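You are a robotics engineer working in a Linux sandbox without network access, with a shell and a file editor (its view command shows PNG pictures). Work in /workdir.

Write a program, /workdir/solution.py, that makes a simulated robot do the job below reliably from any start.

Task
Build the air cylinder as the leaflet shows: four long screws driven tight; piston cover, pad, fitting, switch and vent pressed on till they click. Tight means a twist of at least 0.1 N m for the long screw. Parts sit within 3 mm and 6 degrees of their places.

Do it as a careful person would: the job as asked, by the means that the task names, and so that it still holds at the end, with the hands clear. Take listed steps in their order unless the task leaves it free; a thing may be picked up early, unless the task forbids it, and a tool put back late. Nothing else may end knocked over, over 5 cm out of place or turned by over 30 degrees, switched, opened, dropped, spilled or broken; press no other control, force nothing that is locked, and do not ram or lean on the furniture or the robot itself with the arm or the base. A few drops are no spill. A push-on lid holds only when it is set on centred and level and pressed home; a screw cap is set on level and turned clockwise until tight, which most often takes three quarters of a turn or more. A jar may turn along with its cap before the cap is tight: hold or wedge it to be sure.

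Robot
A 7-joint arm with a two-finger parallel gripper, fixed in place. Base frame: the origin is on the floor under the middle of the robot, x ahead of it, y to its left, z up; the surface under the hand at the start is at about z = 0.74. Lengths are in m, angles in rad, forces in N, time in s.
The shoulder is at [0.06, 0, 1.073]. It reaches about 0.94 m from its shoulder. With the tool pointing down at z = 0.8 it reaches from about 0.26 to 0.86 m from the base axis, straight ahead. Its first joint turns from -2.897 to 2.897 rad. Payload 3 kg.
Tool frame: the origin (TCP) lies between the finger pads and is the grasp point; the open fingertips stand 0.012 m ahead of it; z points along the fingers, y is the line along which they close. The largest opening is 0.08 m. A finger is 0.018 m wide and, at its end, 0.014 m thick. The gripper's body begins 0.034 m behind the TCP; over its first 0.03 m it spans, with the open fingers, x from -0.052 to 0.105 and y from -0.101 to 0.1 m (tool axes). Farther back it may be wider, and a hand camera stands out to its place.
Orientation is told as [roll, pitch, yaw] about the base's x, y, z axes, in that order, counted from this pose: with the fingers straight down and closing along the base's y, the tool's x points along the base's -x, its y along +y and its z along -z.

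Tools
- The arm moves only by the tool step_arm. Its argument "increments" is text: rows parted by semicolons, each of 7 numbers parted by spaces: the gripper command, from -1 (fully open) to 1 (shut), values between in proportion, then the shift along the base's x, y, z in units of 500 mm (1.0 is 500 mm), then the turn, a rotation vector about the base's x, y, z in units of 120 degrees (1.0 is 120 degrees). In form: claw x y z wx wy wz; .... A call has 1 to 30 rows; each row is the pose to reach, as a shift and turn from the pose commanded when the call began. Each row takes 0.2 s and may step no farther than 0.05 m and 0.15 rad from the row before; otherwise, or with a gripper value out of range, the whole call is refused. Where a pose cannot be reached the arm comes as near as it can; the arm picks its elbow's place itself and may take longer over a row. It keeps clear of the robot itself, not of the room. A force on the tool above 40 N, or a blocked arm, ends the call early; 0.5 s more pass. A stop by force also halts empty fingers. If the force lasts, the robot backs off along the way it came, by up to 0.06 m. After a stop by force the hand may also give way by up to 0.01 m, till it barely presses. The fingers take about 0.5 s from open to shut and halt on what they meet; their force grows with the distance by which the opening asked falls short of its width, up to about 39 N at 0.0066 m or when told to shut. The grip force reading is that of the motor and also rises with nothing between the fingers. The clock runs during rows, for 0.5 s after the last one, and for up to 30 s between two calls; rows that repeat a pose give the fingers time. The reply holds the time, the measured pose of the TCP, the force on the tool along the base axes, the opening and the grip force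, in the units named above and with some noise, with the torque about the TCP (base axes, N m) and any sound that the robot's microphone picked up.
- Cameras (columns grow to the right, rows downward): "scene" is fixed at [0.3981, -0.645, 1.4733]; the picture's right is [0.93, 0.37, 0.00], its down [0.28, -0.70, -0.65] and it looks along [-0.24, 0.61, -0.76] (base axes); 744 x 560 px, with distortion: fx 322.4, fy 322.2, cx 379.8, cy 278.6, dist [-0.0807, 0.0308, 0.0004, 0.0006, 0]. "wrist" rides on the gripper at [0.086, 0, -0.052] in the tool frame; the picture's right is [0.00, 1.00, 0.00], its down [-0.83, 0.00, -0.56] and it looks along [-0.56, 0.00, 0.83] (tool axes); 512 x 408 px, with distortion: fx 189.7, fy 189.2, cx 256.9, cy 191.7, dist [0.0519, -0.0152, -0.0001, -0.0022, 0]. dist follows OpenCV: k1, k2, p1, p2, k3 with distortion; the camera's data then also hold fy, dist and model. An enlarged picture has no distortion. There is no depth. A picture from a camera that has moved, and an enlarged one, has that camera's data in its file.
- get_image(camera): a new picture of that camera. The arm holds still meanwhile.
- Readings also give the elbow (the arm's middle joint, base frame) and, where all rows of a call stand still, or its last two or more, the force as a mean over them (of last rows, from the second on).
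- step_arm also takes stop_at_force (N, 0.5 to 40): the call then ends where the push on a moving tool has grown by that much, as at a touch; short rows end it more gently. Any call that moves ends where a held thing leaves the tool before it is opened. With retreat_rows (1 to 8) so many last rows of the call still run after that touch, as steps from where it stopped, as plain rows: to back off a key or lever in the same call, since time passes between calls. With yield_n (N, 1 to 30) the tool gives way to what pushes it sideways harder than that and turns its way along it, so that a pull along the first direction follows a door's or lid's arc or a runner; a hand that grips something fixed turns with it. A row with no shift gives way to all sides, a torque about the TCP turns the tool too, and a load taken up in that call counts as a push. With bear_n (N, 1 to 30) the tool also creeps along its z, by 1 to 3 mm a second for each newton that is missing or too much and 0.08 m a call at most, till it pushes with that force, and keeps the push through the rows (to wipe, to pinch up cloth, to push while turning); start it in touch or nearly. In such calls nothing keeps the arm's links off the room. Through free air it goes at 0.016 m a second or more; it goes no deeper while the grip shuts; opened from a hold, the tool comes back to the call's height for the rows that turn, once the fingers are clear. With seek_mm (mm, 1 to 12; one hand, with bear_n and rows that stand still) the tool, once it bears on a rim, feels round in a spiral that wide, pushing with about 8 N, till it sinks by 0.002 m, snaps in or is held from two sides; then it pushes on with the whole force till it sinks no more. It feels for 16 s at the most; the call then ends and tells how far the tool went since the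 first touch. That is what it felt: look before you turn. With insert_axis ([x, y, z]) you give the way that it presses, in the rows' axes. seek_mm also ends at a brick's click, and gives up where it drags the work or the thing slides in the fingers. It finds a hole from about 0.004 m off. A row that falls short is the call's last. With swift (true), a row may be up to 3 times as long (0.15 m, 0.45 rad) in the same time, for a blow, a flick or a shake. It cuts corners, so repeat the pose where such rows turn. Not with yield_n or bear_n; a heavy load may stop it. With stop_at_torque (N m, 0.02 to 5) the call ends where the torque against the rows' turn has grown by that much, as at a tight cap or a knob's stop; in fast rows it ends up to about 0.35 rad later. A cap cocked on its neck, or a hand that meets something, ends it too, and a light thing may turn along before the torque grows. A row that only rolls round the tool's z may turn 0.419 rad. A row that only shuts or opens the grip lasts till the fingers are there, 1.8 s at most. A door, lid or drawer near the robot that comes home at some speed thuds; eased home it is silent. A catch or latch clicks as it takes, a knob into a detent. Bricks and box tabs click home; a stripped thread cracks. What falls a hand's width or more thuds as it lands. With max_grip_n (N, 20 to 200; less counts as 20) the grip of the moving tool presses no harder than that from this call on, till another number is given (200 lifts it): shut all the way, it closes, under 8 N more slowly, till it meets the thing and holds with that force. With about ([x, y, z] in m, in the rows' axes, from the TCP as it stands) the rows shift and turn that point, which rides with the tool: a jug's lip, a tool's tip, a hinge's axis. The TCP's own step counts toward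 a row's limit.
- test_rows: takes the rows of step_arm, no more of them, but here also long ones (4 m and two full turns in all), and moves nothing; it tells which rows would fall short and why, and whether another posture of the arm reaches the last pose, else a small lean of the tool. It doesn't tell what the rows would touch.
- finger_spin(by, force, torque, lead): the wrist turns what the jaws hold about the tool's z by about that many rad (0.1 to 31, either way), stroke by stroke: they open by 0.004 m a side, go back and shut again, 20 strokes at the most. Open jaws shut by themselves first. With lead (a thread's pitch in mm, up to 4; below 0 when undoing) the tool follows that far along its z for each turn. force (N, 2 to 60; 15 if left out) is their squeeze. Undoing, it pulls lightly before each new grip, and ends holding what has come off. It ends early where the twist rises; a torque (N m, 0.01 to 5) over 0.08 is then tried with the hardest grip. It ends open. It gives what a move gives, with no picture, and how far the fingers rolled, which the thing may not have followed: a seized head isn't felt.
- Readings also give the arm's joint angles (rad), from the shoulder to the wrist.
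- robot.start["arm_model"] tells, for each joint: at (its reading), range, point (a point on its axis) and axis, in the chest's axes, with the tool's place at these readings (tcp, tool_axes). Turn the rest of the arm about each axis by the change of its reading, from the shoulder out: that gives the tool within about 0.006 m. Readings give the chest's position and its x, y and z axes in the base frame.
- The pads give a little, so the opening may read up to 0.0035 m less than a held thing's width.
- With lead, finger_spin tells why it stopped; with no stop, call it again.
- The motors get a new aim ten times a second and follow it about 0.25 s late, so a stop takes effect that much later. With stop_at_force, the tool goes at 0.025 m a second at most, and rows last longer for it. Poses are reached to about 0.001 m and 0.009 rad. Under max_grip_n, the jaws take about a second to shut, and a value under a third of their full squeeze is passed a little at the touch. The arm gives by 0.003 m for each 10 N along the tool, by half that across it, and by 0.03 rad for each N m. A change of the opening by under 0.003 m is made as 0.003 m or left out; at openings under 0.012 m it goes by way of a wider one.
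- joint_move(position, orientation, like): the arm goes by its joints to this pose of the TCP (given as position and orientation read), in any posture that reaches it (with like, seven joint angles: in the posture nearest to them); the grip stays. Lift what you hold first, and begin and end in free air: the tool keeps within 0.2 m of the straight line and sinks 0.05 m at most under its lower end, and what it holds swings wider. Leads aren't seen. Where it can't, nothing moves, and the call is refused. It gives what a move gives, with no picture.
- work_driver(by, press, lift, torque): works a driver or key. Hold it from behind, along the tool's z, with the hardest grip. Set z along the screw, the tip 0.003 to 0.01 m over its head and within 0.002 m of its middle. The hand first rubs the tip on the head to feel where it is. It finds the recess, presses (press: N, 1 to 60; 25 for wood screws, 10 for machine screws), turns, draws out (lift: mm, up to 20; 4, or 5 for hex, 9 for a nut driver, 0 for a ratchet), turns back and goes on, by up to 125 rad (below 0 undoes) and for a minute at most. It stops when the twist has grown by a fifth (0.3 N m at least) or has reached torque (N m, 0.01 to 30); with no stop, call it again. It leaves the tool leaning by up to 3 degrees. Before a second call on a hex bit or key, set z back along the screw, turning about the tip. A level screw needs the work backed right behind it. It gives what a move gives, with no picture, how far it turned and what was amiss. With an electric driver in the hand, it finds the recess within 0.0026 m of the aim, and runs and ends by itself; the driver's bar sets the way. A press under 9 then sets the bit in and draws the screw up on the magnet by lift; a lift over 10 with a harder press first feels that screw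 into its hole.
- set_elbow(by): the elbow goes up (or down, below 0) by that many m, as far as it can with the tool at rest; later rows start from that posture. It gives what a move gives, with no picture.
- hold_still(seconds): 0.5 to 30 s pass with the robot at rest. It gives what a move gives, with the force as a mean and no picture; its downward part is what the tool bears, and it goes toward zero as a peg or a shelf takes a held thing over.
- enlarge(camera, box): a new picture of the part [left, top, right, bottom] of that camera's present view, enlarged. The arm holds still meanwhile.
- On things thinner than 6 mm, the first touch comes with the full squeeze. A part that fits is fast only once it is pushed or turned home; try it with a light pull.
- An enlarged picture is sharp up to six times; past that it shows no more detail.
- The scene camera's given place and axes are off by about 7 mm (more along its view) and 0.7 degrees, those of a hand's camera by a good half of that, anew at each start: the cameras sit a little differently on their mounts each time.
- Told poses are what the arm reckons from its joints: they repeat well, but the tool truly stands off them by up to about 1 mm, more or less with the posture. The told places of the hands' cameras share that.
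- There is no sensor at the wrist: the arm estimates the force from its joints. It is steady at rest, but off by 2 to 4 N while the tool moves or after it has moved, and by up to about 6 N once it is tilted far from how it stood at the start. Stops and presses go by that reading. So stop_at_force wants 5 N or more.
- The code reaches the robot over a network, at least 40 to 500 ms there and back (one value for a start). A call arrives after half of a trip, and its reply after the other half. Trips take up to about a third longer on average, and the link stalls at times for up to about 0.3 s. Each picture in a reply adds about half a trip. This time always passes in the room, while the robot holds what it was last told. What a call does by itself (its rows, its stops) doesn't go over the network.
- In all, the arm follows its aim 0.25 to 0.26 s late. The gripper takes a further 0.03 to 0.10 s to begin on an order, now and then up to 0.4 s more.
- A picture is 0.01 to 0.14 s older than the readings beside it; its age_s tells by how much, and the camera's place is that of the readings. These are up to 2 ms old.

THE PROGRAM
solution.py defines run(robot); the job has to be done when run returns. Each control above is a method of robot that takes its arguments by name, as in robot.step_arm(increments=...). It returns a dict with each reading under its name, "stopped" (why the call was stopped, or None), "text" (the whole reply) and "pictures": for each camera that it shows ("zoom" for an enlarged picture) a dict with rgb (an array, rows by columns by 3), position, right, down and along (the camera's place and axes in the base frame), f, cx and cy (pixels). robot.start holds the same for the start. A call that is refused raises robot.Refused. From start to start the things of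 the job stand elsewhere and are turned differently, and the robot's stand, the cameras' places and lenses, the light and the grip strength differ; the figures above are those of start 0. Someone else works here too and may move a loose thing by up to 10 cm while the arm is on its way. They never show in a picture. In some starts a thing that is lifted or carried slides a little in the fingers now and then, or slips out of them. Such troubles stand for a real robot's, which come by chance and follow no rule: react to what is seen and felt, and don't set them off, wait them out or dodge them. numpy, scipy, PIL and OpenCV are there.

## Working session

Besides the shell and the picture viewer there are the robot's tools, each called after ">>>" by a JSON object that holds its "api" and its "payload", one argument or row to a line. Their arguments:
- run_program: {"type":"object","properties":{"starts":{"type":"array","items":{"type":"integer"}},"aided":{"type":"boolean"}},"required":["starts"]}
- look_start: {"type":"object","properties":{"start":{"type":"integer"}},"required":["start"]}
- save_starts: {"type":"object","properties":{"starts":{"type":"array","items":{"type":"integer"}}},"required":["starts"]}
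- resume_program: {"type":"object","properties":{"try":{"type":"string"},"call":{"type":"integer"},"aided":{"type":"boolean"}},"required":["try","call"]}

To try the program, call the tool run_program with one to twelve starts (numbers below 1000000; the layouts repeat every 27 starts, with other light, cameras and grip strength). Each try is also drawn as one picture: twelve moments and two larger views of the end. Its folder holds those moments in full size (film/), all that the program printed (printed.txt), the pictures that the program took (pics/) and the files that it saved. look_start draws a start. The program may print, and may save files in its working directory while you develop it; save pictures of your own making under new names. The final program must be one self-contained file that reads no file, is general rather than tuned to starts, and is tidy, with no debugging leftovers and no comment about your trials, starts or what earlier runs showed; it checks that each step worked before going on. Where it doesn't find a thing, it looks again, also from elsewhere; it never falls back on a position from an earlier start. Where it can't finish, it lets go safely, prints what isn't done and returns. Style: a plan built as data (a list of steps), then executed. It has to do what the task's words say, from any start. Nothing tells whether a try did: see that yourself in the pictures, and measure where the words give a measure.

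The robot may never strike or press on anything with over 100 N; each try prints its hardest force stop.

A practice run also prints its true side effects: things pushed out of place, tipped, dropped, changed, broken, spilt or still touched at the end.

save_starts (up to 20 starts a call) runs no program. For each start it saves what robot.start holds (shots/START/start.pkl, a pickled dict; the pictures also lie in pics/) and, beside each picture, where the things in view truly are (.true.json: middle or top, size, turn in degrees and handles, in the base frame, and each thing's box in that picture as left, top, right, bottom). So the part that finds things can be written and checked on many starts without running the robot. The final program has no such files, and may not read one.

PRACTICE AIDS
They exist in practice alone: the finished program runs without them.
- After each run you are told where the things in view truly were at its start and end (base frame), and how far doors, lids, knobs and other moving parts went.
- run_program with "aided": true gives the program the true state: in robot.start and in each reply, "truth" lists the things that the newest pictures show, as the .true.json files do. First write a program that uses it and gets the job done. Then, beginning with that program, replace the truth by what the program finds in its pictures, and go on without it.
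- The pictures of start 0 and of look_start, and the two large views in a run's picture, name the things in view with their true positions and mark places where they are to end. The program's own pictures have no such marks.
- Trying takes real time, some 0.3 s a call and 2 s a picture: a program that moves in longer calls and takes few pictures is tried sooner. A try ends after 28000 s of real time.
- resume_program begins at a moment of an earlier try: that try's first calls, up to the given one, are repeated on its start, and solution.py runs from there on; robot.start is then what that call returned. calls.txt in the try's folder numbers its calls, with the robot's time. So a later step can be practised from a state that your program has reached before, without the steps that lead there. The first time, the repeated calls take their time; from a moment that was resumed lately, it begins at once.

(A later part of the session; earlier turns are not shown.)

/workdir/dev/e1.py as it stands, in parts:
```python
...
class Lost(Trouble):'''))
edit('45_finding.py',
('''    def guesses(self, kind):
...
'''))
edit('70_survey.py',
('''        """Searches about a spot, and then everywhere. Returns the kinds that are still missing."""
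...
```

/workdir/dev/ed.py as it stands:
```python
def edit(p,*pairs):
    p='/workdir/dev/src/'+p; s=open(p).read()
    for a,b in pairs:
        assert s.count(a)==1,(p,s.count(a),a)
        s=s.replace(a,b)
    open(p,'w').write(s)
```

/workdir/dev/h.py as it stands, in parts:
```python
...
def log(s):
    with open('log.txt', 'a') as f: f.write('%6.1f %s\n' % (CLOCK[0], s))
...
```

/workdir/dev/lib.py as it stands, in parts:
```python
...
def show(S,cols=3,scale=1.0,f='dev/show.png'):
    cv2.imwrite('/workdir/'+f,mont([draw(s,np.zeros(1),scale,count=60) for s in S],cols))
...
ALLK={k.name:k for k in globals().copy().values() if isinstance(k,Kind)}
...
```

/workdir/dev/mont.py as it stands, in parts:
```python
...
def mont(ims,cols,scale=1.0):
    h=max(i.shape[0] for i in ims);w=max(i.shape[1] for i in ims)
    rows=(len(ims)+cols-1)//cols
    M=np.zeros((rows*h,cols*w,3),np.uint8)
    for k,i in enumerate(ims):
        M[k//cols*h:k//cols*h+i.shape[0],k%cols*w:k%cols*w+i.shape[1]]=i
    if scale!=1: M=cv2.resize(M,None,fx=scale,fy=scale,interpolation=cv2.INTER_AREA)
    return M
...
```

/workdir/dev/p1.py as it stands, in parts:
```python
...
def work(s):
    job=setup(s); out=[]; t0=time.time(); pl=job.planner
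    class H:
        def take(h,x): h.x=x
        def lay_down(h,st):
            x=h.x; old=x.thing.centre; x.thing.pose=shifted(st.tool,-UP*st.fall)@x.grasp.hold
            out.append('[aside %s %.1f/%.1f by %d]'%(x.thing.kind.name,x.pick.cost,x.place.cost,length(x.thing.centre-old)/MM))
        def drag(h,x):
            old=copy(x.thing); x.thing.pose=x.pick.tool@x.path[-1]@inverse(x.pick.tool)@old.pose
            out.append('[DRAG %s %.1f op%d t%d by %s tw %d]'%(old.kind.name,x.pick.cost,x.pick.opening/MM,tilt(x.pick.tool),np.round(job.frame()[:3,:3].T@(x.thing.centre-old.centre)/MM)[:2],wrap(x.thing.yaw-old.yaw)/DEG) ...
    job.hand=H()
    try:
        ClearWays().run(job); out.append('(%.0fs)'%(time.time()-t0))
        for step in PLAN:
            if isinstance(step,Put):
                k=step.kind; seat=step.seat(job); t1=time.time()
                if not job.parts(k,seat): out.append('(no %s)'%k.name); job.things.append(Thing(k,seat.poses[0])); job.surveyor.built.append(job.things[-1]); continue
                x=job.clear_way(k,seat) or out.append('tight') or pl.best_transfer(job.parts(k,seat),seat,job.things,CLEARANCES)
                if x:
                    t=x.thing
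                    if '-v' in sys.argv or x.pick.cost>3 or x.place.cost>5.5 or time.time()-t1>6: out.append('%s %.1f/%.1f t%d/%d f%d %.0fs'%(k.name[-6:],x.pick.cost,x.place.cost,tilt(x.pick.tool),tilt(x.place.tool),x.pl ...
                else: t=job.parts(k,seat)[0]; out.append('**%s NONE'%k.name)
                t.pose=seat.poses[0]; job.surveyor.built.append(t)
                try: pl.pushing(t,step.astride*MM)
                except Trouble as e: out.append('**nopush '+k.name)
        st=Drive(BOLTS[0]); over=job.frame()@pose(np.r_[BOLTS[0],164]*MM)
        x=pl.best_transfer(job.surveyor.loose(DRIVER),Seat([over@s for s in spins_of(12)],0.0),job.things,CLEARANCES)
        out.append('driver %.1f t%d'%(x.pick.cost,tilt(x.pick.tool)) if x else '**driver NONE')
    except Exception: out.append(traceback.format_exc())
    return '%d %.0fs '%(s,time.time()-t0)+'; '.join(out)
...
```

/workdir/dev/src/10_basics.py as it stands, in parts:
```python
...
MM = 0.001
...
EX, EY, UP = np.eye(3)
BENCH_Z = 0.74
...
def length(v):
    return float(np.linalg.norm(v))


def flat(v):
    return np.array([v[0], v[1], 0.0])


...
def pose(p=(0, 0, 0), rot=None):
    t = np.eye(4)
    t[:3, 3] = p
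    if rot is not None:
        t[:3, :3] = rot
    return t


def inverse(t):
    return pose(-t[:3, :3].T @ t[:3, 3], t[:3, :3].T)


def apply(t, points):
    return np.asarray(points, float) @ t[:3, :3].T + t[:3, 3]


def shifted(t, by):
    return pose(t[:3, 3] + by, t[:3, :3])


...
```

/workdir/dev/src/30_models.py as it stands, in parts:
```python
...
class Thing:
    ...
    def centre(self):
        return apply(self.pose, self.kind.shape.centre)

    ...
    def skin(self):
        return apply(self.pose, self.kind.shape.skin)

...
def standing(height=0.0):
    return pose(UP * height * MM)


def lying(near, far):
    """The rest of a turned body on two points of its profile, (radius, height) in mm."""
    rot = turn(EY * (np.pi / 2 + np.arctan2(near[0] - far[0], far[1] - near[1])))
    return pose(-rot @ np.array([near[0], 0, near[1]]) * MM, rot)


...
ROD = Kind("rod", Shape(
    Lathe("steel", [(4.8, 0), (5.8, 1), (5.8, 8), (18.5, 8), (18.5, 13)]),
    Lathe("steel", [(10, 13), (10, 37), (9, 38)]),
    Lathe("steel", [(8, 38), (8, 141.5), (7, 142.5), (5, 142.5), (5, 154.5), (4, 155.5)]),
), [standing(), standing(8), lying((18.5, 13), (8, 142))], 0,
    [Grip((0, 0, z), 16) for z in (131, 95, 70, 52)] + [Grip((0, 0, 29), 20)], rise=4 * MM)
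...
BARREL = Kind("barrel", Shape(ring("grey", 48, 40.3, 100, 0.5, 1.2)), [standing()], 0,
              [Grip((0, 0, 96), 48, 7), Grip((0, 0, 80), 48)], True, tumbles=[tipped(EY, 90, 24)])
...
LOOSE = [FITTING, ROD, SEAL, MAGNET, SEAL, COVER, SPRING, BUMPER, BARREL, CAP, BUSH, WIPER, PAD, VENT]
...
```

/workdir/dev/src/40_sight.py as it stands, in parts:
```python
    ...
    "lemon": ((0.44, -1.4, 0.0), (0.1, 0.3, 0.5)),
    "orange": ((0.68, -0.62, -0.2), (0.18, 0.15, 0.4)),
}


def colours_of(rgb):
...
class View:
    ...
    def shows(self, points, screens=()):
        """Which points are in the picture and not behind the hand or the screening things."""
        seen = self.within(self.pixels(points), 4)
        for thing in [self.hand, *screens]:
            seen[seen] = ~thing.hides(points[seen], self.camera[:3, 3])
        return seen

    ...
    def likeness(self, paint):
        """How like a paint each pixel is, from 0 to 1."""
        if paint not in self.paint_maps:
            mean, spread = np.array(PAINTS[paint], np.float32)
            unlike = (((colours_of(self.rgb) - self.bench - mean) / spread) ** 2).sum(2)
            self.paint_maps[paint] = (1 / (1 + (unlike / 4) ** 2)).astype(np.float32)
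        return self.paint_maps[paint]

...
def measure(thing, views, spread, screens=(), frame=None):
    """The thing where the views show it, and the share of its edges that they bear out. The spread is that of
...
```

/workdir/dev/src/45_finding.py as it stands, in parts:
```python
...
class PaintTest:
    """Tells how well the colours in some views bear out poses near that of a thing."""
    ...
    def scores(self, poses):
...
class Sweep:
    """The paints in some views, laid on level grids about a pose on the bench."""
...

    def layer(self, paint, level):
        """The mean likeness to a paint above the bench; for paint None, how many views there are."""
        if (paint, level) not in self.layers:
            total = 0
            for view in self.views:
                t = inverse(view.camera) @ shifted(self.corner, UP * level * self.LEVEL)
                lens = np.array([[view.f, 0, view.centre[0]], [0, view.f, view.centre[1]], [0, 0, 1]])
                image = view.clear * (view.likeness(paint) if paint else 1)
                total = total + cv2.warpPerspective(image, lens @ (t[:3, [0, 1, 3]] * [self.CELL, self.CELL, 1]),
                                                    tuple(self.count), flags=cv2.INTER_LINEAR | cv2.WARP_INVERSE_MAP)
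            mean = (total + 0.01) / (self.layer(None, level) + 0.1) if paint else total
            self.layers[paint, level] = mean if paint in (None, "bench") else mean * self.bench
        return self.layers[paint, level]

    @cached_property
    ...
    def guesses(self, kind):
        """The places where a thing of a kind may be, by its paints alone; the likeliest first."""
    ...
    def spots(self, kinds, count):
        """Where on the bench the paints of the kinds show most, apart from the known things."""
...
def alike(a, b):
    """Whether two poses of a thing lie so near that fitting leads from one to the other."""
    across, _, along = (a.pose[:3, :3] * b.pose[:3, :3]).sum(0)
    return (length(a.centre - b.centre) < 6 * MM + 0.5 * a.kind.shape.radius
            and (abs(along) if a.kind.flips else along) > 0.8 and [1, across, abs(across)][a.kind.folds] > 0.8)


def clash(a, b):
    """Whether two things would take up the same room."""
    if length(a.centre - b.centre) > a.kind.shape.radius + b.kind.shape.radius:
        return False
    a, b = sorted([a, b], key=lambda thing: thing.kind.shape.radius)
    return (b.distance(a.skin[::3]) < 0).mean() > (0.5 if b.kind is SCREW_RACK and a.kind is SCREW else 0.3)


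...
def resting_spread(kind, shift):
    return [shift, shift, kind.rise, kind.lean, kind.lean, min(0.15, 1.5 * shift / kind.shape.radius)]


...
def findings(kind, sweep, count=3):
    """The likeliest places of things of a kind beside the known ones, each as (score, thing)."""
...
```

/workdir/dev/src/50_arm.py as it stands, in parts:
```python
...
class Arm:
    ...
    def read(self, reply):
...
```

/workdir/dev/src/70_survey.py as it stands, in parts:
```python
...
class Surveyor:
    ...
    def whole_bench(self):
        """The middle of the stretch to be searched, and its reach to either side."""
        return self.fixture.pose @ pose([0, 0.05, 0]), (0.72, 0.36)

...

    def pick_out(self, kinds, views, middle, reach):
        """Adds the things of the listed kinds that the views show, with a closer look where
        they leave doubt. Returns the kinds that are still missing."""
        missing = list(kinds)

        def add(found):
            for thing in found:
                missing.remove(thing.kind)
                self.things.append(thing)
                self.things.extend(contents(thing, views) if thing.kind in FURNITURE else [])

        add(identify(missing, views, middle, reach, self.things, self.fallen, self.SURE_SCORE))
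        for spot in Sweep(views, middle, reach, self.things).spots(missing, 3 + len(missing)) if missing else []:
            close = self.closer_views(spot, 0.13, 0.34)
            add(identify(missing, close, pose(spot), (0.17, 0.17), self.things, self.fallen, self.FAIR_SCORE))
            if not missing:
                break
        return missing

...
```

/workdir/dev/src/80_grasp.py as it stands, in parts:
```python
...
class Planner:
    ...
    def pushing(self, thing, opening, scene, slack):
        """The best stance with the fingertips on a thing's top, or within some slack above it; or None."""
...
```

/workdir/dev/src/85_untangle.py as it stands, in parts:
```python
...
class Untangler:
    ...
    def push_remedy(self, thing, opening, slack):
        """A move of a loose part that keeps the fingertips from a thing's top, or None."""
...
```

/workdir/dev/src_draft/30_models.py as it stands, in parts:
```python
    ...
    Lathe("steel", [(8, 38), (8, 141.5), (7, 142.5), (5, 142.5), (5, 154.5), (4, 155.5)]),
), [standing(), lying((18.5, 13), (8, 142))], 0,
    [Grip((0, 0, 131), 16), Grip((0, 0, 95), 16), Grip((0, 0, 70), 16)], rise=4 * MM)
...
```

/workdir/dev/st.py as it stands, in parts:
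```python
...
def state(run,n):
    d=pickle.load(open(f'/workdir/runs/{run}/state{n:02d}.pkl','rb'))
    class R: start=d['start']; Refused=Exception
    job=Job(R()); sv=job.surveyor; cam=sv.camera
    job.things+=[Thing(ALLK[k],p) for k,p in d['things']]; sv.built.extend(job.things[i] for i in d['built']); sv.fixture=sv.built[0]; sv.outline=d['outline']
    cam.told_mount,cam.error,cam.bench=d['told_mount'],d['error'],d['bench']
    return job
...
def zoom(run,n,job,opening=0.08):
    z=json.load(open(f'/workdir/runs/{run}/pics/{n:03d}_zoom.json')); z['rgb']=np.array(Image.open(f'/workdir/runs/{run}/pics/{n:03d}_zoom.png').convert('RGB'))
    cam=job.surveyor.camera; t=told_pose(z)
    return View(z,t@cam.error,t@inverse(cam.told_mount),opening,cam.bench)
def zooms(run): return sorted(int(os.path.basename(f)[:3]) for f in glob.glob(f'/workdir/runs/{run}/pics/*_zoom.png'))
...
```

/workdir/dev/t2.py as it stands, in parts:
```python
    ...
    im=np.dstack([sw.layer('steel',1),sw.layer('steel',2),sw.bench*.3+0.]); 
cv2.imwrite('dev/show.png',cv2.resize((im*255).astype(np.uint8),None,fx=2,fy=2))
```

```bash
cd /workdir; cat > dev/t4.py <<'EOF'
from st import *
from multiprocessing import Pool
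def wides(a):
    job=state(a,1); Z=zooms(a); t0=float(open(f'runs/{a}/log.txt').readline().split()[0])
    L=[l for l in open(f'runs/{a}/calls.txt') if 'enlarge' in l and float(l.split()[1])<t0+.3]
    return job,[zoom(a,n,job) for n in Z[:len(L)][-6:]]
def work(a):
    job,wide=wides(a); sv=job.surveyor; out=[a]
    furn=[t for t in job.things if t.kind not in LOOSE]
    ref=job.things+([Thing(ROD,pose([.201,.438,.749]))] if '149' in a else [])
    sw=Sweep(wide,*sv.whole_bench(),furn)
    for k in [ALLK[n] for n in sys.argv[1].split(',')]:
        r=[t for t in ref if t.kind is k][0]
        views=[v for v in sw.views if v.shows(r.skin[::7]).mean()>.15]
        t,s=measure(r,views,resting_spread(k,2.5*MM),furn); p=PaintTest(t,views,furn).scores([t.pose])[0]
        G=[]
        for g in sw.guesses(k):
            if not any(alike(g,o) for o in G) and not any(clash(g,o) for o in furn): G.append(g)
            if len(G)>40: break
        rank=[(i,np.round((g.centre-r.centre)/MM)) for i,g in enumerate(G) if alike(g,r)][:1]
        F=[(round(float(s),2),round(length(t.centre-r.centre)/MM)) for s,t in findings(k,sw)]
        out.append(f'   {k.name} up={r.upright} true sup={s:.2f} paint={p:.2f} => {s*p:.2f} nv={len(views)} rank={rank} F={F}')
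    return '\n'.join(out)
if __name__=='__main__':
    cv2.setNumThreads(1)
    with Pool(2) as p:
        for o in p.imap(work,sorted(os.path.basename(f) for f in glob.glob('runs/033_*'))): print(o,flush=True)
EOF
export OMP_NUM_THREADS=1 OPENBLAS_NUM_THREADS=1; python3 dev/t4.py rod,barrel,fitting,spring
```

```text
033_start137
   rod up=False true sup=0.47 paint=0.77 => 0.36 nv=3 rank=[(10, array([-3., -4., -1.]))] F=[(0.1, 1052), (0.09, 953), (0.02, 556)]
   barrel up=True true sup=0.59 paint=0.72 => 0.43 nv=4 rank=[(1, array([-1., -0., -1.]))] F=[(0.42, 0), (0.01, 639), (0.01, 634)]
   fitting up=False true sup=0.56 paint=0.65 => 0.37 nv=4 rank=[(0, array([ 0.,  1., -0.]))] F=[(0.37, 0), (0.11, 276), (0.04, 243)]
   spring up=True true sup=0.47 paint=0.71 => 0.33 nv=3 rank=[(0, array([-1., -2., -0.]))] F=[(0.34, 0), (0.16, 155), (0.14, 667)]
033_start139
   rod up=True true sup=0.67 paint=0.70 => 0.47 nv=4 rank=[(12, array([ 1., -0., -2.]))] F=[(0.18, 818), (0.07, 487), (0.06, 391)]
   barrel up=True true sup=0.69 paint=0.68 => 0.47 nv=5 rank=[(10, array([-1.,  1., -0.]))] F=[(0.14, 253), (0.08, 760), (0.08, 724)]
   fitting up=False true sup=0.64 paint=0.65 => 0.41 nv=6 rank=[(0, array([-1.,  0., -0.]))] F=[(0.41, 0), (0.12, 277), (0.1, 199)]
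   spring up=True true sup=0.55 paint=0.78 => 0.43 nv=2 rank=[(0, array([-2., -0., -0.]))] F=[(0.44, 0), (0.24, 360), (0.2, 751)]
033_start142
   rod up=True true sup=0.67 paint=0.71 => 0.48 nv=2 rank=[(8, array([ 0., -7.,  7.]))] F=[(0.48, 5), (0.15, 1056), (0.13, 1007)]
   barrel up=True true sup=0.65 paint=0.71 => 0.46 nv=3 rank=[(7, array([-1.,  5., -0.]))] F=[(0.46, 0), (0.15, 343), (0.03, 1047)]
   fitting up=False true sup=0.65 paint=0.66 => 0.43 nv=5 rank=[(0, array([ 1., -0., -0.]))] F=[(0.42, 1), (0.42, 1), (0.15, 124)]
   spring up=True true sup=0.55 paint=0.75 => 0.42 nv=3 rank=[(0, array([-1.,  1., -0.]))] F=[(0.41, 1), (0.22, 206), (0.18, 698)]
033_start145
   rod up=True true sup=0.64 paint=0.72 => 0.46 nv=4 rank=[(13, array([ 1., -2., -1.]))] F=[(0.14, 981), (0.12, 1006), (0.07, 320)]
   barrel up=True true sup=0.68 paint=0.74 => 0.50 nv=5 rank=[(11, array([-4., -1., -0.]))] F=[(0.14, 176), (0.07, 727), (0.06, 775)]
   fitting up=False true sup=0.62 paint=0.67 => 0.41 nv=3 rank=[(0, array([ 2.,  1., -0.]))] F=[(0.42, 1), (0.42, 1), (0.11, 358)]
   spring up=True true sup=0.62 paint=0.80 => 0.49 nv=3 rank=[(0, array([-0., -1., -0.]))] F=[(0.49, 0), (0.16, 339), (0.14, 307)]
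033_start147
   rod up=True true sup=0.58 paint=0.78 => 0.45 nv=4 rank=[(9, array([ 0.,  0., -2.]))] F=[(0.12, 841), (0.05, 348), (0.05, 387)]
   barrel up=True true sup=0.50 paint=0.72 => 0.36 nv=5 rank=[(11, array([-1.,  3., -0.]))] F=[(0.06, 515), (0.06, 552), (0.05, 535)]
   fitting up=False true sup=0.46 paint=0.64 => 0.29 nv=3 rank=[(0, array([1., 3., 0.]))] F=[(0.29, 1), (0.1, 669), (0.08, 588)]
   spring up=True true sup=0.43 paint=0.79 => 0.34 nv=3 rank=[(0, array([-1., -2., -0.]))] F=[(0.33, 0), (0.2, 920), (0.18, 198)]
033_start149
   rod up=True true sup=0.57 paint=0.66 => 0.38 nv=3 rank=[(12, array([15., -1., -9.]))] F=[(0.09, 897), (0.02, 305), (0.01, 322)]
   barrel up=True true sup=0.61 paint=0.74 => 0.45 nv=6 rank=[(1, array([-2.,  1., -0.]))] F=[(0.45, 0), (0.01, 595), (0.01, 571)]
   fitting up=False true sup=0.57 paint=0.65 => 0.37 nv=5 rank=[(0, array([-3., -2., -0.]))] F=[(0.37, 0), (0.08, 94), (0.04, 504)]
   spring up=True true sup=0.45 paint=0.76 => 0.34 nv=4 rank=[(0, array([-2.,  1.,  0.]))] F=[(0.34, 0), (0.14, 748), (0.04, 509)]
033_start150
   rod up=True true sup=0.57 paint=0.69 => 0.39 nv=5 rank=[(11, array([-1., -1., -1.]))] F=[(0.14, 730), (0.12, 299), (0.05, 726)]
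   barrel up=True true sup=0.60 paint=0.74 => 0.44 nv=5 rank=[(0, array([-1.,  2., -0.]))] F=[(0.45, 1), (0.12, 271), (0.11, 257)]
   fitting up=False true sup=0.55 paint=0.70 => 0.39 nv=3 rank=[(0, array([ 0., -1.,  0.]))] F=[(0.39, 1), (0.39, 1), (0.08, 649)]
   spring up=True true sup=0.45 paint=0.74 => 0.33 nv=4 rank=[(0, array([-0., -3., -0.]))] F=[(0.33, 0), (0.15, 709), (0.13, 421)]
033_start151
   rod up=True true sup=0.66 paint=0.73 => 0.48 nv=2 rank=[(12, array([ 4., -5.,  9.]))] F=[(0.1, 1075), (0.04, 415), (0.03, 412)]
   barrel up=True true sup=0.68 paint=0.77 => 0.52 nv=5 rank=[(11, array([-2., -0., -0.]))] F=[(0.03, 785), (0.03, 762), (0.03, 765)]
   fitting up=False true sup=0.68 paint=0.55 => 0.38 nv=3 rank=[(0, array([-0., -1., -0.]))] F=[(0.37, 0), (0.17, 8), (0.07, 629)]
   spring up=True true sup=0.57 paint=0.74 => 0.42 nv=4 rank=[(0, array([-1., -0., -0.]))] F=[(0.43, 0), (0.26, 219), (0.17, 736)]
033_start153
   rod up=True true sup=0.48 paint=0.66 => 0.32 nv=2 rank=[(7, array([12., -3.,  7.]))] F=[(0.25, 8), (0.14, 180), (0.1, 901)]
   barrel up=True true sup=0.50 paint=0.72 => 0.36 nv=5 rank=[(8, array([-2., -2., -1.]))] F=[(0.35, 0), (0.05, 598), (0.04, 609)]
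   fitting up=False true sup=0.45 paint=0.63 => 0.29 nv=3 rank=[(0, array([-0.,  1.,  0.]))] F=[(0.29, 2), (0.08, 547), (0.07, 300)]
   spring up=True true sup=0.41 paint=0.74 => 0.31 nv=1 rank=[(0, array([-3.,  0., -0.]))] F=[(0.3, 1), (0.16, 182), (0.14, 249)]
033_start154
   rod up=True true sup=0.55 paint=0.81 => 0.45 nv=3 rank=[(5, array([-1., -1., -2.]))] F=[(0.44, 0), (0.2, 77), (0.14, 959)]
   barrel up=True true sup=0.55 paint=0.73 => 0.41 nv=4 rank=[(7, array([-4., -1., -0.]))] F=[(0.4, 0), (0.03, 795), (0.03, 814)]
   fitting up=False true sup=0.49 paint=0.55 => 0.27 nv=5 rank=[] F=[(0.22, 1), (0.09, 445), (0.09, 445)]
   spring up=True true sup=0.48 paint=0.81 => 0.38 nv=2 rank=[(0, array([-1.,  1., -0.]))] F=[(0.37, 1), (0.17, 151), (0.16, 805)]
033_start156
   rod up=True true sup=0.55 paint=0.72 => 0.39 nv=3 rank=[(13, array([-1., -0., -1.]))] F=[(0.11, 986), (0.08, 580), (0.07, 229)]
   barrel up=True true sup=0.57 paint=0.72 => 0.41 nv=5 rank=[(1, array([-3., -0., -0.]))] F=[(0.4, 0), (0.12, 185), (0.08, 566)]
   fitting up=False true sup=0.54 paint=0.66 => 0.36 nv=4 rank=[(0, array([-3.,  1.,  0.]))] F=[(0.35, 1), (0.12, 304), (0.08, 398)]
   spring up=True true sup=0.44 paint=0.74 => 0.33 nv=4 rank=[(0, array([-2.,  0., -0.]))] F=[(0.31, 1), (0.21, 436), (0.14, 202)]
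033_start157
   rod up=False true sup=0.48 paint=0.70 => 0.34 nv=5 rank=[(13, array([-3.,  8.,  0.]))] F=[(0.17, 338), (0.07, 823), (0.04, 488)]
   barrel up=True true sup=0.64 paint=0.66 => 0.42 nv=5 rank=[(1, array([-3.,  3.,  1.]))] F=[(0.41, 2), (0.15, 262), (0.03, 654)]
   fitting up=False true sup=0.68 paint=0.59 => 0.40 nv=2 rank=[(3, array([2., 2., 0.]))] F=[(0.4, 2), (0.4, 2), (0.16, 5)]
   spring up=True true sup=0.64 paint=0.78 => 0.50 nv=3 rank=[(0, array([-0.,  0., -0.]))] F=[(0.49, 1), (0.19, 313), (0.16, 934)]
```

```bash
cd /workdir; cat > dev/t5.py <<'EOF'
from t4 import *
ims=[]
for a in ['033_start145','033_start151','033_start139','033_start157']:
    job,wide=wides(a); sv=job.surveyor
    furn=[t for t in job.things if t.kind not in LOOSE]
    sw=Sweep(wide,*sv.whole_bench(),furn)
    im=(np.dstack([sw.layer('steel',2),sw.layer('steel',10),sw.bench*.3+0.])*255).astype(np.uint8); im=cv2.resize(im,None,fx=1.3,fy=1.3)
    for k,col in ((ROD,(0,255,255)),(BARREL,(255,0,255))):
        G=[]
        for g in sw.guesses(k):
            if not any(alike(g,o) for o in G) and not any(clash(g,o) for o in furn): G.append(g)
            if len(G)>12: break
        for i,g in enumerate(G): cv2.putText(im,str(i),tuple((apply(inverse(sw.corner),g.centre)[:2]/sw.CELL*1.3).astype(int)),0,.45,col,1)
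    ims.append(im)
cv2.imwrite('dev/show.png',mont(ims,2))
EOF
export OMP_NUM_THREADS=1 OPENBLAS_NUM_THREADS=1; python3 dev/t5.py
```

```text
(no output)
```

View /workdir/dev/show.png

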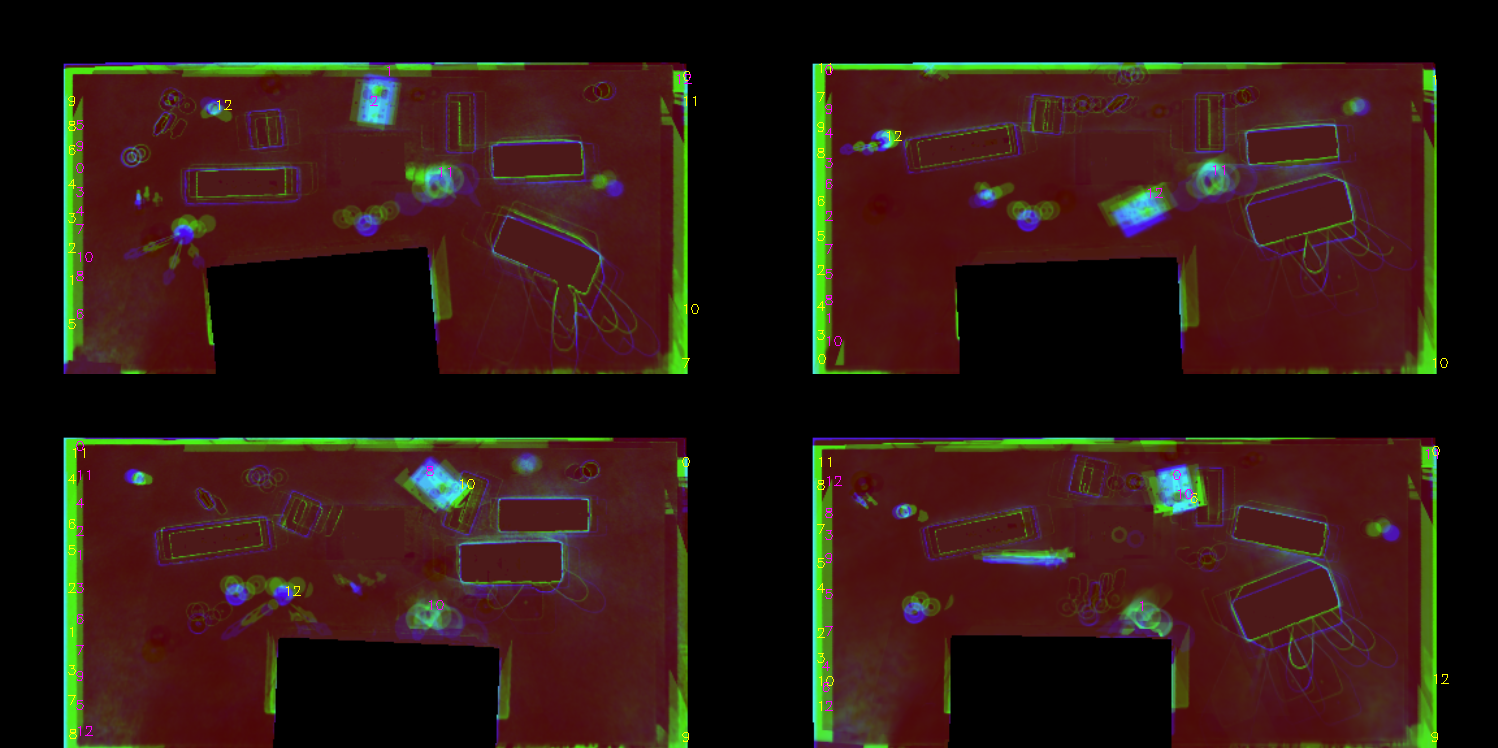

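```bash
cd /workdir; cat > /tmp/e3.py <<'EOF'
import sys; sys.path.insert(0,'dev')
from ed import edit
edit('45_finding.py',
('''    def layer(self, paint, level):
        """The mean likeness to a paint above the bench; for paint None, how many views there are."""
        if (paint, level) not in self.layers:
            total = 0
            for view in self.views:
                t = inverse(view.camera) @ shifted(self.corner, UP * level * self.LEVEL)
                lens = np.array([[view.f, 0, view.centre[0]], [0, view.f, view.centre[1]], [0, 0, 1]])
                image = view.clear * (view.likeness(paint) if paint else 1)
                total = total + cv2.warpPerspective(image, lens @ (t[:3, [0, 1, 3]] * [self.CELL, self.CELL, 1]),
                                                    tuple(self.count), flags=cv2.INTER_LINEAR | cv2.WARP_INVERSE_MAP)
            mean = (total + 0.01) / (self.layer(None, level) + 0.1) if paint else total
            self.layers[paint, level] = mean if paint in (None, "bench") else mean * self.bench
        return self.layers[paint, level]
''','''    def homography(self, view, level):
        """From the cells of a grid to the pixels of a view."""
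        t = inverse(view.camera) @ shifted(self.corner, UP * level * self.LEVEL)
        lens = np.array([[view.f, 0, view.centre[0]], [0, view.f, view.centre[1]], [0, 0, 1]])
        return lens @ (t[:3, [0, 1, 3]] * [self.CELL, self.CELL, 1])

    def layer(self, paint, level):
        """The mean likeness to a paint over the views; for paint None, how many views there are."""
        if (paint, level) not in self.layers:
            total = 0
            for k, view in enumerate(self.views):
                image = view.clear * (view.likeness(paint) if paint else 1)
                total = total + cv2.warpPerspective(image * self.backdrops[k] if paint in DULL_PAINTS else image,
                                                    self.homography(view, level), tuple(self.count),
                                                    flags=cv2.INTER_LINEAR | cv2.WARP_INVERSE_MAP)
            self.layers[paint, level] = (total + 0.01) / (self.layer(None, level) + 0.1) if paint else total
        return self.layers[paint, level]

    @cached_property
    def backdrops(self):
        """For each view: 0 where it looks past the bench, else 1."""
        return [cv2.warpPerspective(self.bench, self.homography(view, 0), tuple(view.size),
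                                    borderMode=cv2.BORDER_REPLICATE) for view in self.views]
'''))
edit('40_sight.py',
('''    "orange": ((0.68, -0.62, -0.2), (0.18, 0.15, 0.4)),
}
''','''    "orange": ((0.68, -0.62, -0.2), (0.18, 0.15, 0.4)),
}
DULL_PAINTS = ("grey", "steel", "white", "black")       # the room beyond the bench has these too
'''))
EOF
python3 /tmp/e3.py; export OMP_NUM_THREADS=1 OPENBLAS_NUM_THREADS=1; python3 dev/t4.py rod,barrel | cut -c1-170
```

```text
033_start137
   rod up=False true sup=0.47 paint=0.77 => 0.36 nv=3 rank=[(0, array([-3., -4., -1.]))] F=[(0.36, 0), (0.26, 100), (0.2, 6)]
   barrel up=True true sup=0.59 paint=0.72 => 0.43 nv=4 rank=[(0, array([-1., -0., -1.]))] F=[(0.43, 0), (0.42, 0), (0.15, 196)]
033_start139
   rod up=True true sup=0.67 paint=0.70 => 0.47 nv=4 rank=[(1, array([ 1., -0., -2.]))] F=[(0.47, 0), (0.17, 391), (0.16, 356)]
   barrel up=True true sup=0.69 paint=0.68 => 0.47 nv=5 rank=[(1, array([-1.,  1., -0.]))] F=[(0.47, 0), (0.14, 253), (0.06, 692)]
033_start142
   rod up=True true sup=0.67 paint=0.71 => 0.48 nv=2 rank=[(0, array([ 0., -7.,  7.]))] F=[(0.48, 5), (0.21, 213), (0.15, 813)]
   barrel up=True true sup=0.65 paint=0.71 => 0.46 nv=3 rank=[(0, array([-1.,  5., -0.]))] F=[(0.46, 0), (0.46, 0), (0.16, 311)]
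033_start145
   rod up=True true sup=0.64 paint=0.72 => 0.46 nv=4 rank=[(1, array([ 1., -2., -1.]))] F=[(0.45, 1), (0.21, 247), (0.12, 489)]
   barrel up=True true sup=0.68 paint=0.74 => 0.50 nv=5 rank=[(1, array([-4., -1., -0.]))] F=[(0.5, 0), (0.5, 0), (0.5, 0)]
033_start147
   rod up=True true sup=0.58 paint=0.78 => 0.45 nv=4 rank=[(0, array([ 0.,  0., -2.]))] F=[(0.45, 0), (0.19, 116), (0.19, 189)]
   barrel up=True true sup=0.50 paint=0.72 => 0.36 nv=5 rank=[(0, array([-1.,  3., -0.]))] F=[(0.36, 0), (0.36, 0), (0.16, 250)]
033_start149
   rod up=True true sup=0.57 paint=0.66 => 0.38 nv=3 rank=[(0, array([15., -1., -9.]))] F=[(0.26, 15), (0.12, 463), (0.1, 803)]
   barrel up=True true sup=0.61 paint=0.74 => 0.45 nv=6 rank=[(0, array([-2.,  1., -0.]))] F=[(0.45, 0), (0.1, 219), (0.1, 219)]
033_start150
   rod up=True true sup=0.57 paint=0.69 => 0.39 nv=5 rank=[(1, array([-1., -1., -1.]))] F=[(0.4, 1), (0.18, 236), (0.14, 332)]
   barrel up=True true sup=0.60 paint=0.74 => 0.44 nv=5 rank=[(1, array([-1.,  2., -0.]))] F=[(0.45, 1), (0.45, 1), (0.13, 271)]
033_start151
   rod up=True true sup=0.66 paint=0.73 => 0.48 nv=2 rank=[(0, array([ 4., -5.,  9.]))] F=[(0.51, 8), (0.19, 228), (0.11, 489)]
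   barrel up=True true sup=0.68 paint=0.77 => 0.52 nv=5 rank=[(0, array([-2., -0., -0.]))] F=[(0.52, 0), (0.52, 0), (0.51, 0)]
033_start153
   rod up=True true sup=0.48 paint=0.66 => 0.32 nv=2 rank=[(1, array([11., -5.,  7.]))] F=[(0.32, 6), (0.18, 83), (0.11, 461)]
   barrel up=True true sup=0.50 paint=0.72 => 0.36 nv=5 rank=[(0, array([-2., -2., -1.]))] F=[(0.35, 0), (0.12, 210), (0.11, 207)]
033_start154
   rod up=True true sup=0.55 paint=0.81 => 0.45 nv=3 rank=[(0, array([-1., -1., -2.]))] F=[(0.44, 0), (0.17, 88), (0.15, 226)]
   barrel up=True true sup=0.55 paint=0.73 => 0.41 nv=4 rank=[(1, array([-4., -1., -0.]))] F=[(0.41, 0), (0.4, 0), (0.13, 777)]
033_start156
   rod up=True true sup=0.55 paint=0.72 => 0.39 nv=3 rank=[(5, array([11., -2., -1.]))] F=[(0.38, 0), (0.19, 81), (0.19, 283)]
   barrel up=True true sup=0.57 paint=0.72 => 0.41 nv=5 rank=[(0, array([-3., -0., -0.]))] F=[(0.41, 0), (0.4, 0), (0.12, 185)]
033_start157
   rod up=False true sup=0.48 paint=0.70 => 0.34 nv=5 rank=[(1, array([-3.,  8.,  0.]))] F=[(0.34, 1), (0.25, 3), (0.17, 338)]
   barrel up=True true sup=0.64 paint=0.66 => 0.42 nv=5 rank=[(1, array([-1.,  2.,  1.]))] F=[(0.41, 2), (0.41, 2), (0.15, 262)]
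```

```bash
cd /workdir; cat > dev/t6.py <<'EOF'
from t4 import *
def work(a):
    job,wide=wides(a); sv=job.surveyor; out=[a]
    known=[t for t in job.things if t.kind is not ROD]
    ref=[t for t in job.things if t.kind is ROD] or [Thing(ROD,pose([.201,.438,.749]))]
    R=list(ROD.rests)
    for rests,rise in ((R,4),([R[0],R[2]],4),([R[0],R[2]],6)):
        ROD.rests=rests; ROD.rise=rise*MM
        sw=Sweep(wide,*sv.whole_bench(),known)
        out.append(str([(round(float(s),2),np.round((t.centre-ref[0].centre)/MM)[:2].tolist(),round((t.skin[:,2].min()-BENCH_Z)/MM)) for s,t in findings(ROD,sw)[:1]]))
    ROD.rests=R
    return ' '.join(out)
if __name__=='__main__':
    cv2.setNumThreads(1)
    with Pool(2) as p:
        for o in p.imap(work,sorted(os.path.basename(f) for f in glob.glob('runs/033_*'))): print(o,flush=True)
EOF
export OMP_NUM_THREADS=1 OPENBLAS_NUM_THREADS=1; python3 dev/t6.py; grep -h 'confirm rod' runs/033_start{142,151,153}/log.txt
```

```text
033_start137 [(0.36, [0.0, 0.0], 0)] [(0.36, [0.0, 0.0], 0)] [(0.36, [0.0, -0.0], 0)]
033_start139 [(0.47, [0.0, 0.0], 2)] [(0.47, [0.0, 0.0], 2)] [(0.47, [0.0, -0.0], 2)]
033_start142 [(0.48, [-0.0, -1.0], 6)] [(0.5, [-0.0, 1.0], 1)] [(0.5, [-0.0, 1.0], 1)]
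033_start145 [(0.47, [0.0, 0.0], 1)] [(0.47, [0.0, 0.0], 1)] [(0.47, [0.0, 0.0], 1)]
033_start147 [(0.45, [0.0, 0.0], 2)] [(0.45, [0.0, 0.0], 2)] [(0.45, [-0.0, -0.0], 2)]
033_start149 [(0.33, [-0.0, -0.0], 9)] [(0.29, [-1.0, -1.0], 6)] [(0.31, [-1.0, -1.0], 7)]
033_start150 [(0.4, [1.0, -0.0], 1)] [(0.4, [1.0, -0.0], 1)] [(0.4, [1.0, -0.0], 1)]
033_start151 [(0.51, [0.0, -2.0], 7)] [(0.5, [-0.0, -1.0], 2)] [(0.5, [-0.0, -1.0], 2)]
033_start153 [(0.22, [4.0, -0.0], 10)] [(0.27, [3.0, -1.0], 4)] [(0.27, [3.0, -1.0], 6)]
033_start154 [(0.44, [-0.0, 0.0], 1)] [(0.44, [-0.0, 0.0], 1)] [(0.44, [-0.0, -0.0], 1)]
033_start156 [(0.38, [0.0, 0.0], 1)] [(0.38, [0.0, 0.0], 1)] [(0.39, [0.0, 0.0], 1)]
033_start157 [(0.34, [0.0, 0.0], 0)] [(0.34, [0.0, 0.0], 0)] [(0.33, [-0.0, 0.0], 0)]
  92.6   confirm rod score=0.40 shift=[0.61 0.37 -0.00]
 216.6   confirm rod score=0.48 shift=[-0.36 -0.35 -0.00]
 219.2   confirm rod score=0.46 shift=[-0.09 0.10 -0.16] #13
 198.5   confirm rod score=0.39 shift=[-0.65 1.29 0.04]
 313.9   confirm rod score=0.50 shift=[0.74 -1.07 -0.00]
 315.5   confirm rod score=0.46 shift=[0.12 -0.41 0.95] #16
 133.6   confirm rod score=0.31 shift=[-0.04 0.43 -0.00]
 164.6   confirm rod score=0.37 shift=[-0.16 0.02 -0.01]
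 247.3   confirm rod score=0.30 shift=[0.39 -0.65 -0.03]
 287.4   confirm rod score=0.40 shift=[-0.24 0.29 -0.01]
 289.6   confirm rod score=0.41 shift=[0.15 0.32 -0.72] #14
```

```bash
cd /workdir; cat > /tmp/e4.py <<'EOF'
import sys; sys.path.insert(0,'dev')
from ed import edit
edit('30_models.py',('[standing(), standing(8), lying((18.5','[standing(), lying((18.5'))
edit('70_survey.py',
('''    def pick_out(self, kinds, views, middle, reach):
''','''    def leads(self, missing, sweep):
        """Spots for a closer look while kinds are missing: where they fit best, then where their paints show."""
        for kind in dict.fromkeys(missing):
            fits = findings(kind, sweep)[:1] if kind in missing else []
            yield from (flat(thing.centre) + UP * BENCH_Z for score, thing in fits if score > self.LEAST_SCORE)
        yield from sweep.spots(missing, 3 + len(missing))

    def pick_out(self, kinds, views, middle, reach):
'''),
('''        for spot in Sweep(views, middle, reach, self.things).spots(missing, 3 + len(missing)) if missing else []:
''','''        for spot in self.leads(missing, Sweep(views, middle, reach, self.things, self.fallen)) if missing else []:
'''))
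EOF
python3 /tmp/e4.py
python3 - <<'EOF'
s=open('/workdir/dev/p1.py').read()
s=s.replace("""                try: pl.pushing(t,step.astride*MM)
                except Trouble as e: out.append('**nopush '+k.name)
""","""                if not pl.pushing(t,step.astride*MM,job.things,0.0):
                    r=job.untangler.push_remedy(t,step.astride*MM,0.0); s2=pl.pushing(t,step.astride*MM,job.things,0.015)
                    out.append('**nopush %s slack:%s remedy:%s'%(k.name,bool(s2),r and r.thing.kind.name))
""")
open('/workdir/dev/p1.py','w').write(s)
EOF
export OMP_NUM_THREADS=1 OPENBLAS_NUM_THREADS=1; dev/mk.sh '{}'; timeout 570 python3 dev/p1.py > dev/p1.out 2>&1; cat dev/p1.out
```

```text
{}
0 46s [DRAG vent 1.7 op8 t0 by [-23.  33.] tw 0]; [aside vent 1.4/0.1 by 548]; (31s); pad 3.7/0.2 t40/40 f3 0s; driver 0.2 t-15
1 26s (13s); driver 0.3 t-10
2 46s [aside fitting 1.0/0.1 by 244]; [DRAG vent 6.0 op8 t45 by [-30. -63.] tw 0]; (29s); **nopush seal slack:False remedy:barrel; **nopush magnet slack:True remedy:barrel; **nopush seal slack:True remedy:barrel; driver 0.1 t0
3 48s [aside rod 2.6/0.3 by 398]; [DRAG front cap 0.2 op31 t-5 by [  5. -19.] tw 45]; [DRAG vent 3.7 op8 t5 by [ 18. -68.] tw 0]; (29s); itting 3.1/1.1 t-26/65 f3 2s; **nopush seal slack:True remedy:barrel; **nopush magnet slack:True remedy:barrel; [DRAG bush 3.4 op80 t-30 by [ 26. -97.] tw 0]; (no wiper); driver 0.6 t-35
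4 39s [aside barrel 0.0/0.0 by 636]; [aside seal 2.0/0.1 by 440]; [DRAG wiper 6.4 op80 t25 by [-97.  26.] tw 0]; (20s); itting 3.3/1.9 t-21/70 f4 2s; driver 0.0 t0
5 35s [DRAG pad 5.9 op19 t50 by [ 26. -97.] tw 0]; (18s); itting 3.5/2.3 t-11/80 f4 1s; driver 0.2 t-5
6 32s [aside magnet 0.7/0.1 by 295]; (17s); itting 3.7/1.0 t-21/70 f3 2s; driver 0.5 t-30
7 19s (8s); itting 3.6/1.1 t-16/75 f4 1s; driver 0.7 t-40
8 34s (16s); itting 3.1/1.2 t-21/70 f3 2s; driver 0.0 t0
9 48s [aside fitting 0.4/0.1 by 160]; [aside front cap 2.0/0.1 by 508]; (31s); driver 0.1 t0
10 43s [aside rod 0.0/0.0 by 296]; (26s); itting 3.0/1.4 t-16/75 f4 1s; [DRAG pad 3.6 op80 t25 by [ 26. -97.] tw 0]; driver 0.5 t-25
11 61s [aside vent 0.8/0.0 by 533]; (46s); driver 0.0 t0
12 71s [aside fitting 1.9/0.0 by 497]; [aside vent 0.5/0.4 by 614]; (56s); seal 3.1/2.9 t-5/-5 f94 0s; driver 0.1 t0
13 53s [aside rod 0.0/0.0 by 221]; [aside rod 0.0/0.0 by 210]; (37s); driver 0.2 t-5
14 27s (12s); driver 0.1 t0
17 45s [DRAG pad 1.6 op19 t0 by [ 40. -57.] tw 0]; [DRAG vent 1.7 op8 t0 by [ 3. 40.] tw 0]; [aside vent 1.5/0.0 by 619]; (32s); driver 0.2 t-5
20 25s (11s); vent 3.9/1.5 t42/-50 f0 1s; driver 0.1 t-15
22 98s [aside seal 0.6/0.1 by 203]; (35s); magnet 3.6/2.9 t35/35 f97 0s; pad 3.3/0.2 t35/35 f4 1s; [aside vent 5.3/0.0 by 516]; vent 0.2/1.9 t-2/90 f4 46s; driver 0.3 t-15
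24 37s [DRAG fitting 1.7 op8 t-5 by [-50. -49.] tw 0]; [DRAG front cap 0.2 op31 t0 by [-68.  18.] tw -45]; (19s); itting 3.1/0.8 t-26/65 f2 4s; driver 0.1 t0
26 38s [aside barrel 0.0/0.1 by 525]; (23s); driver 0.4 t-30
```

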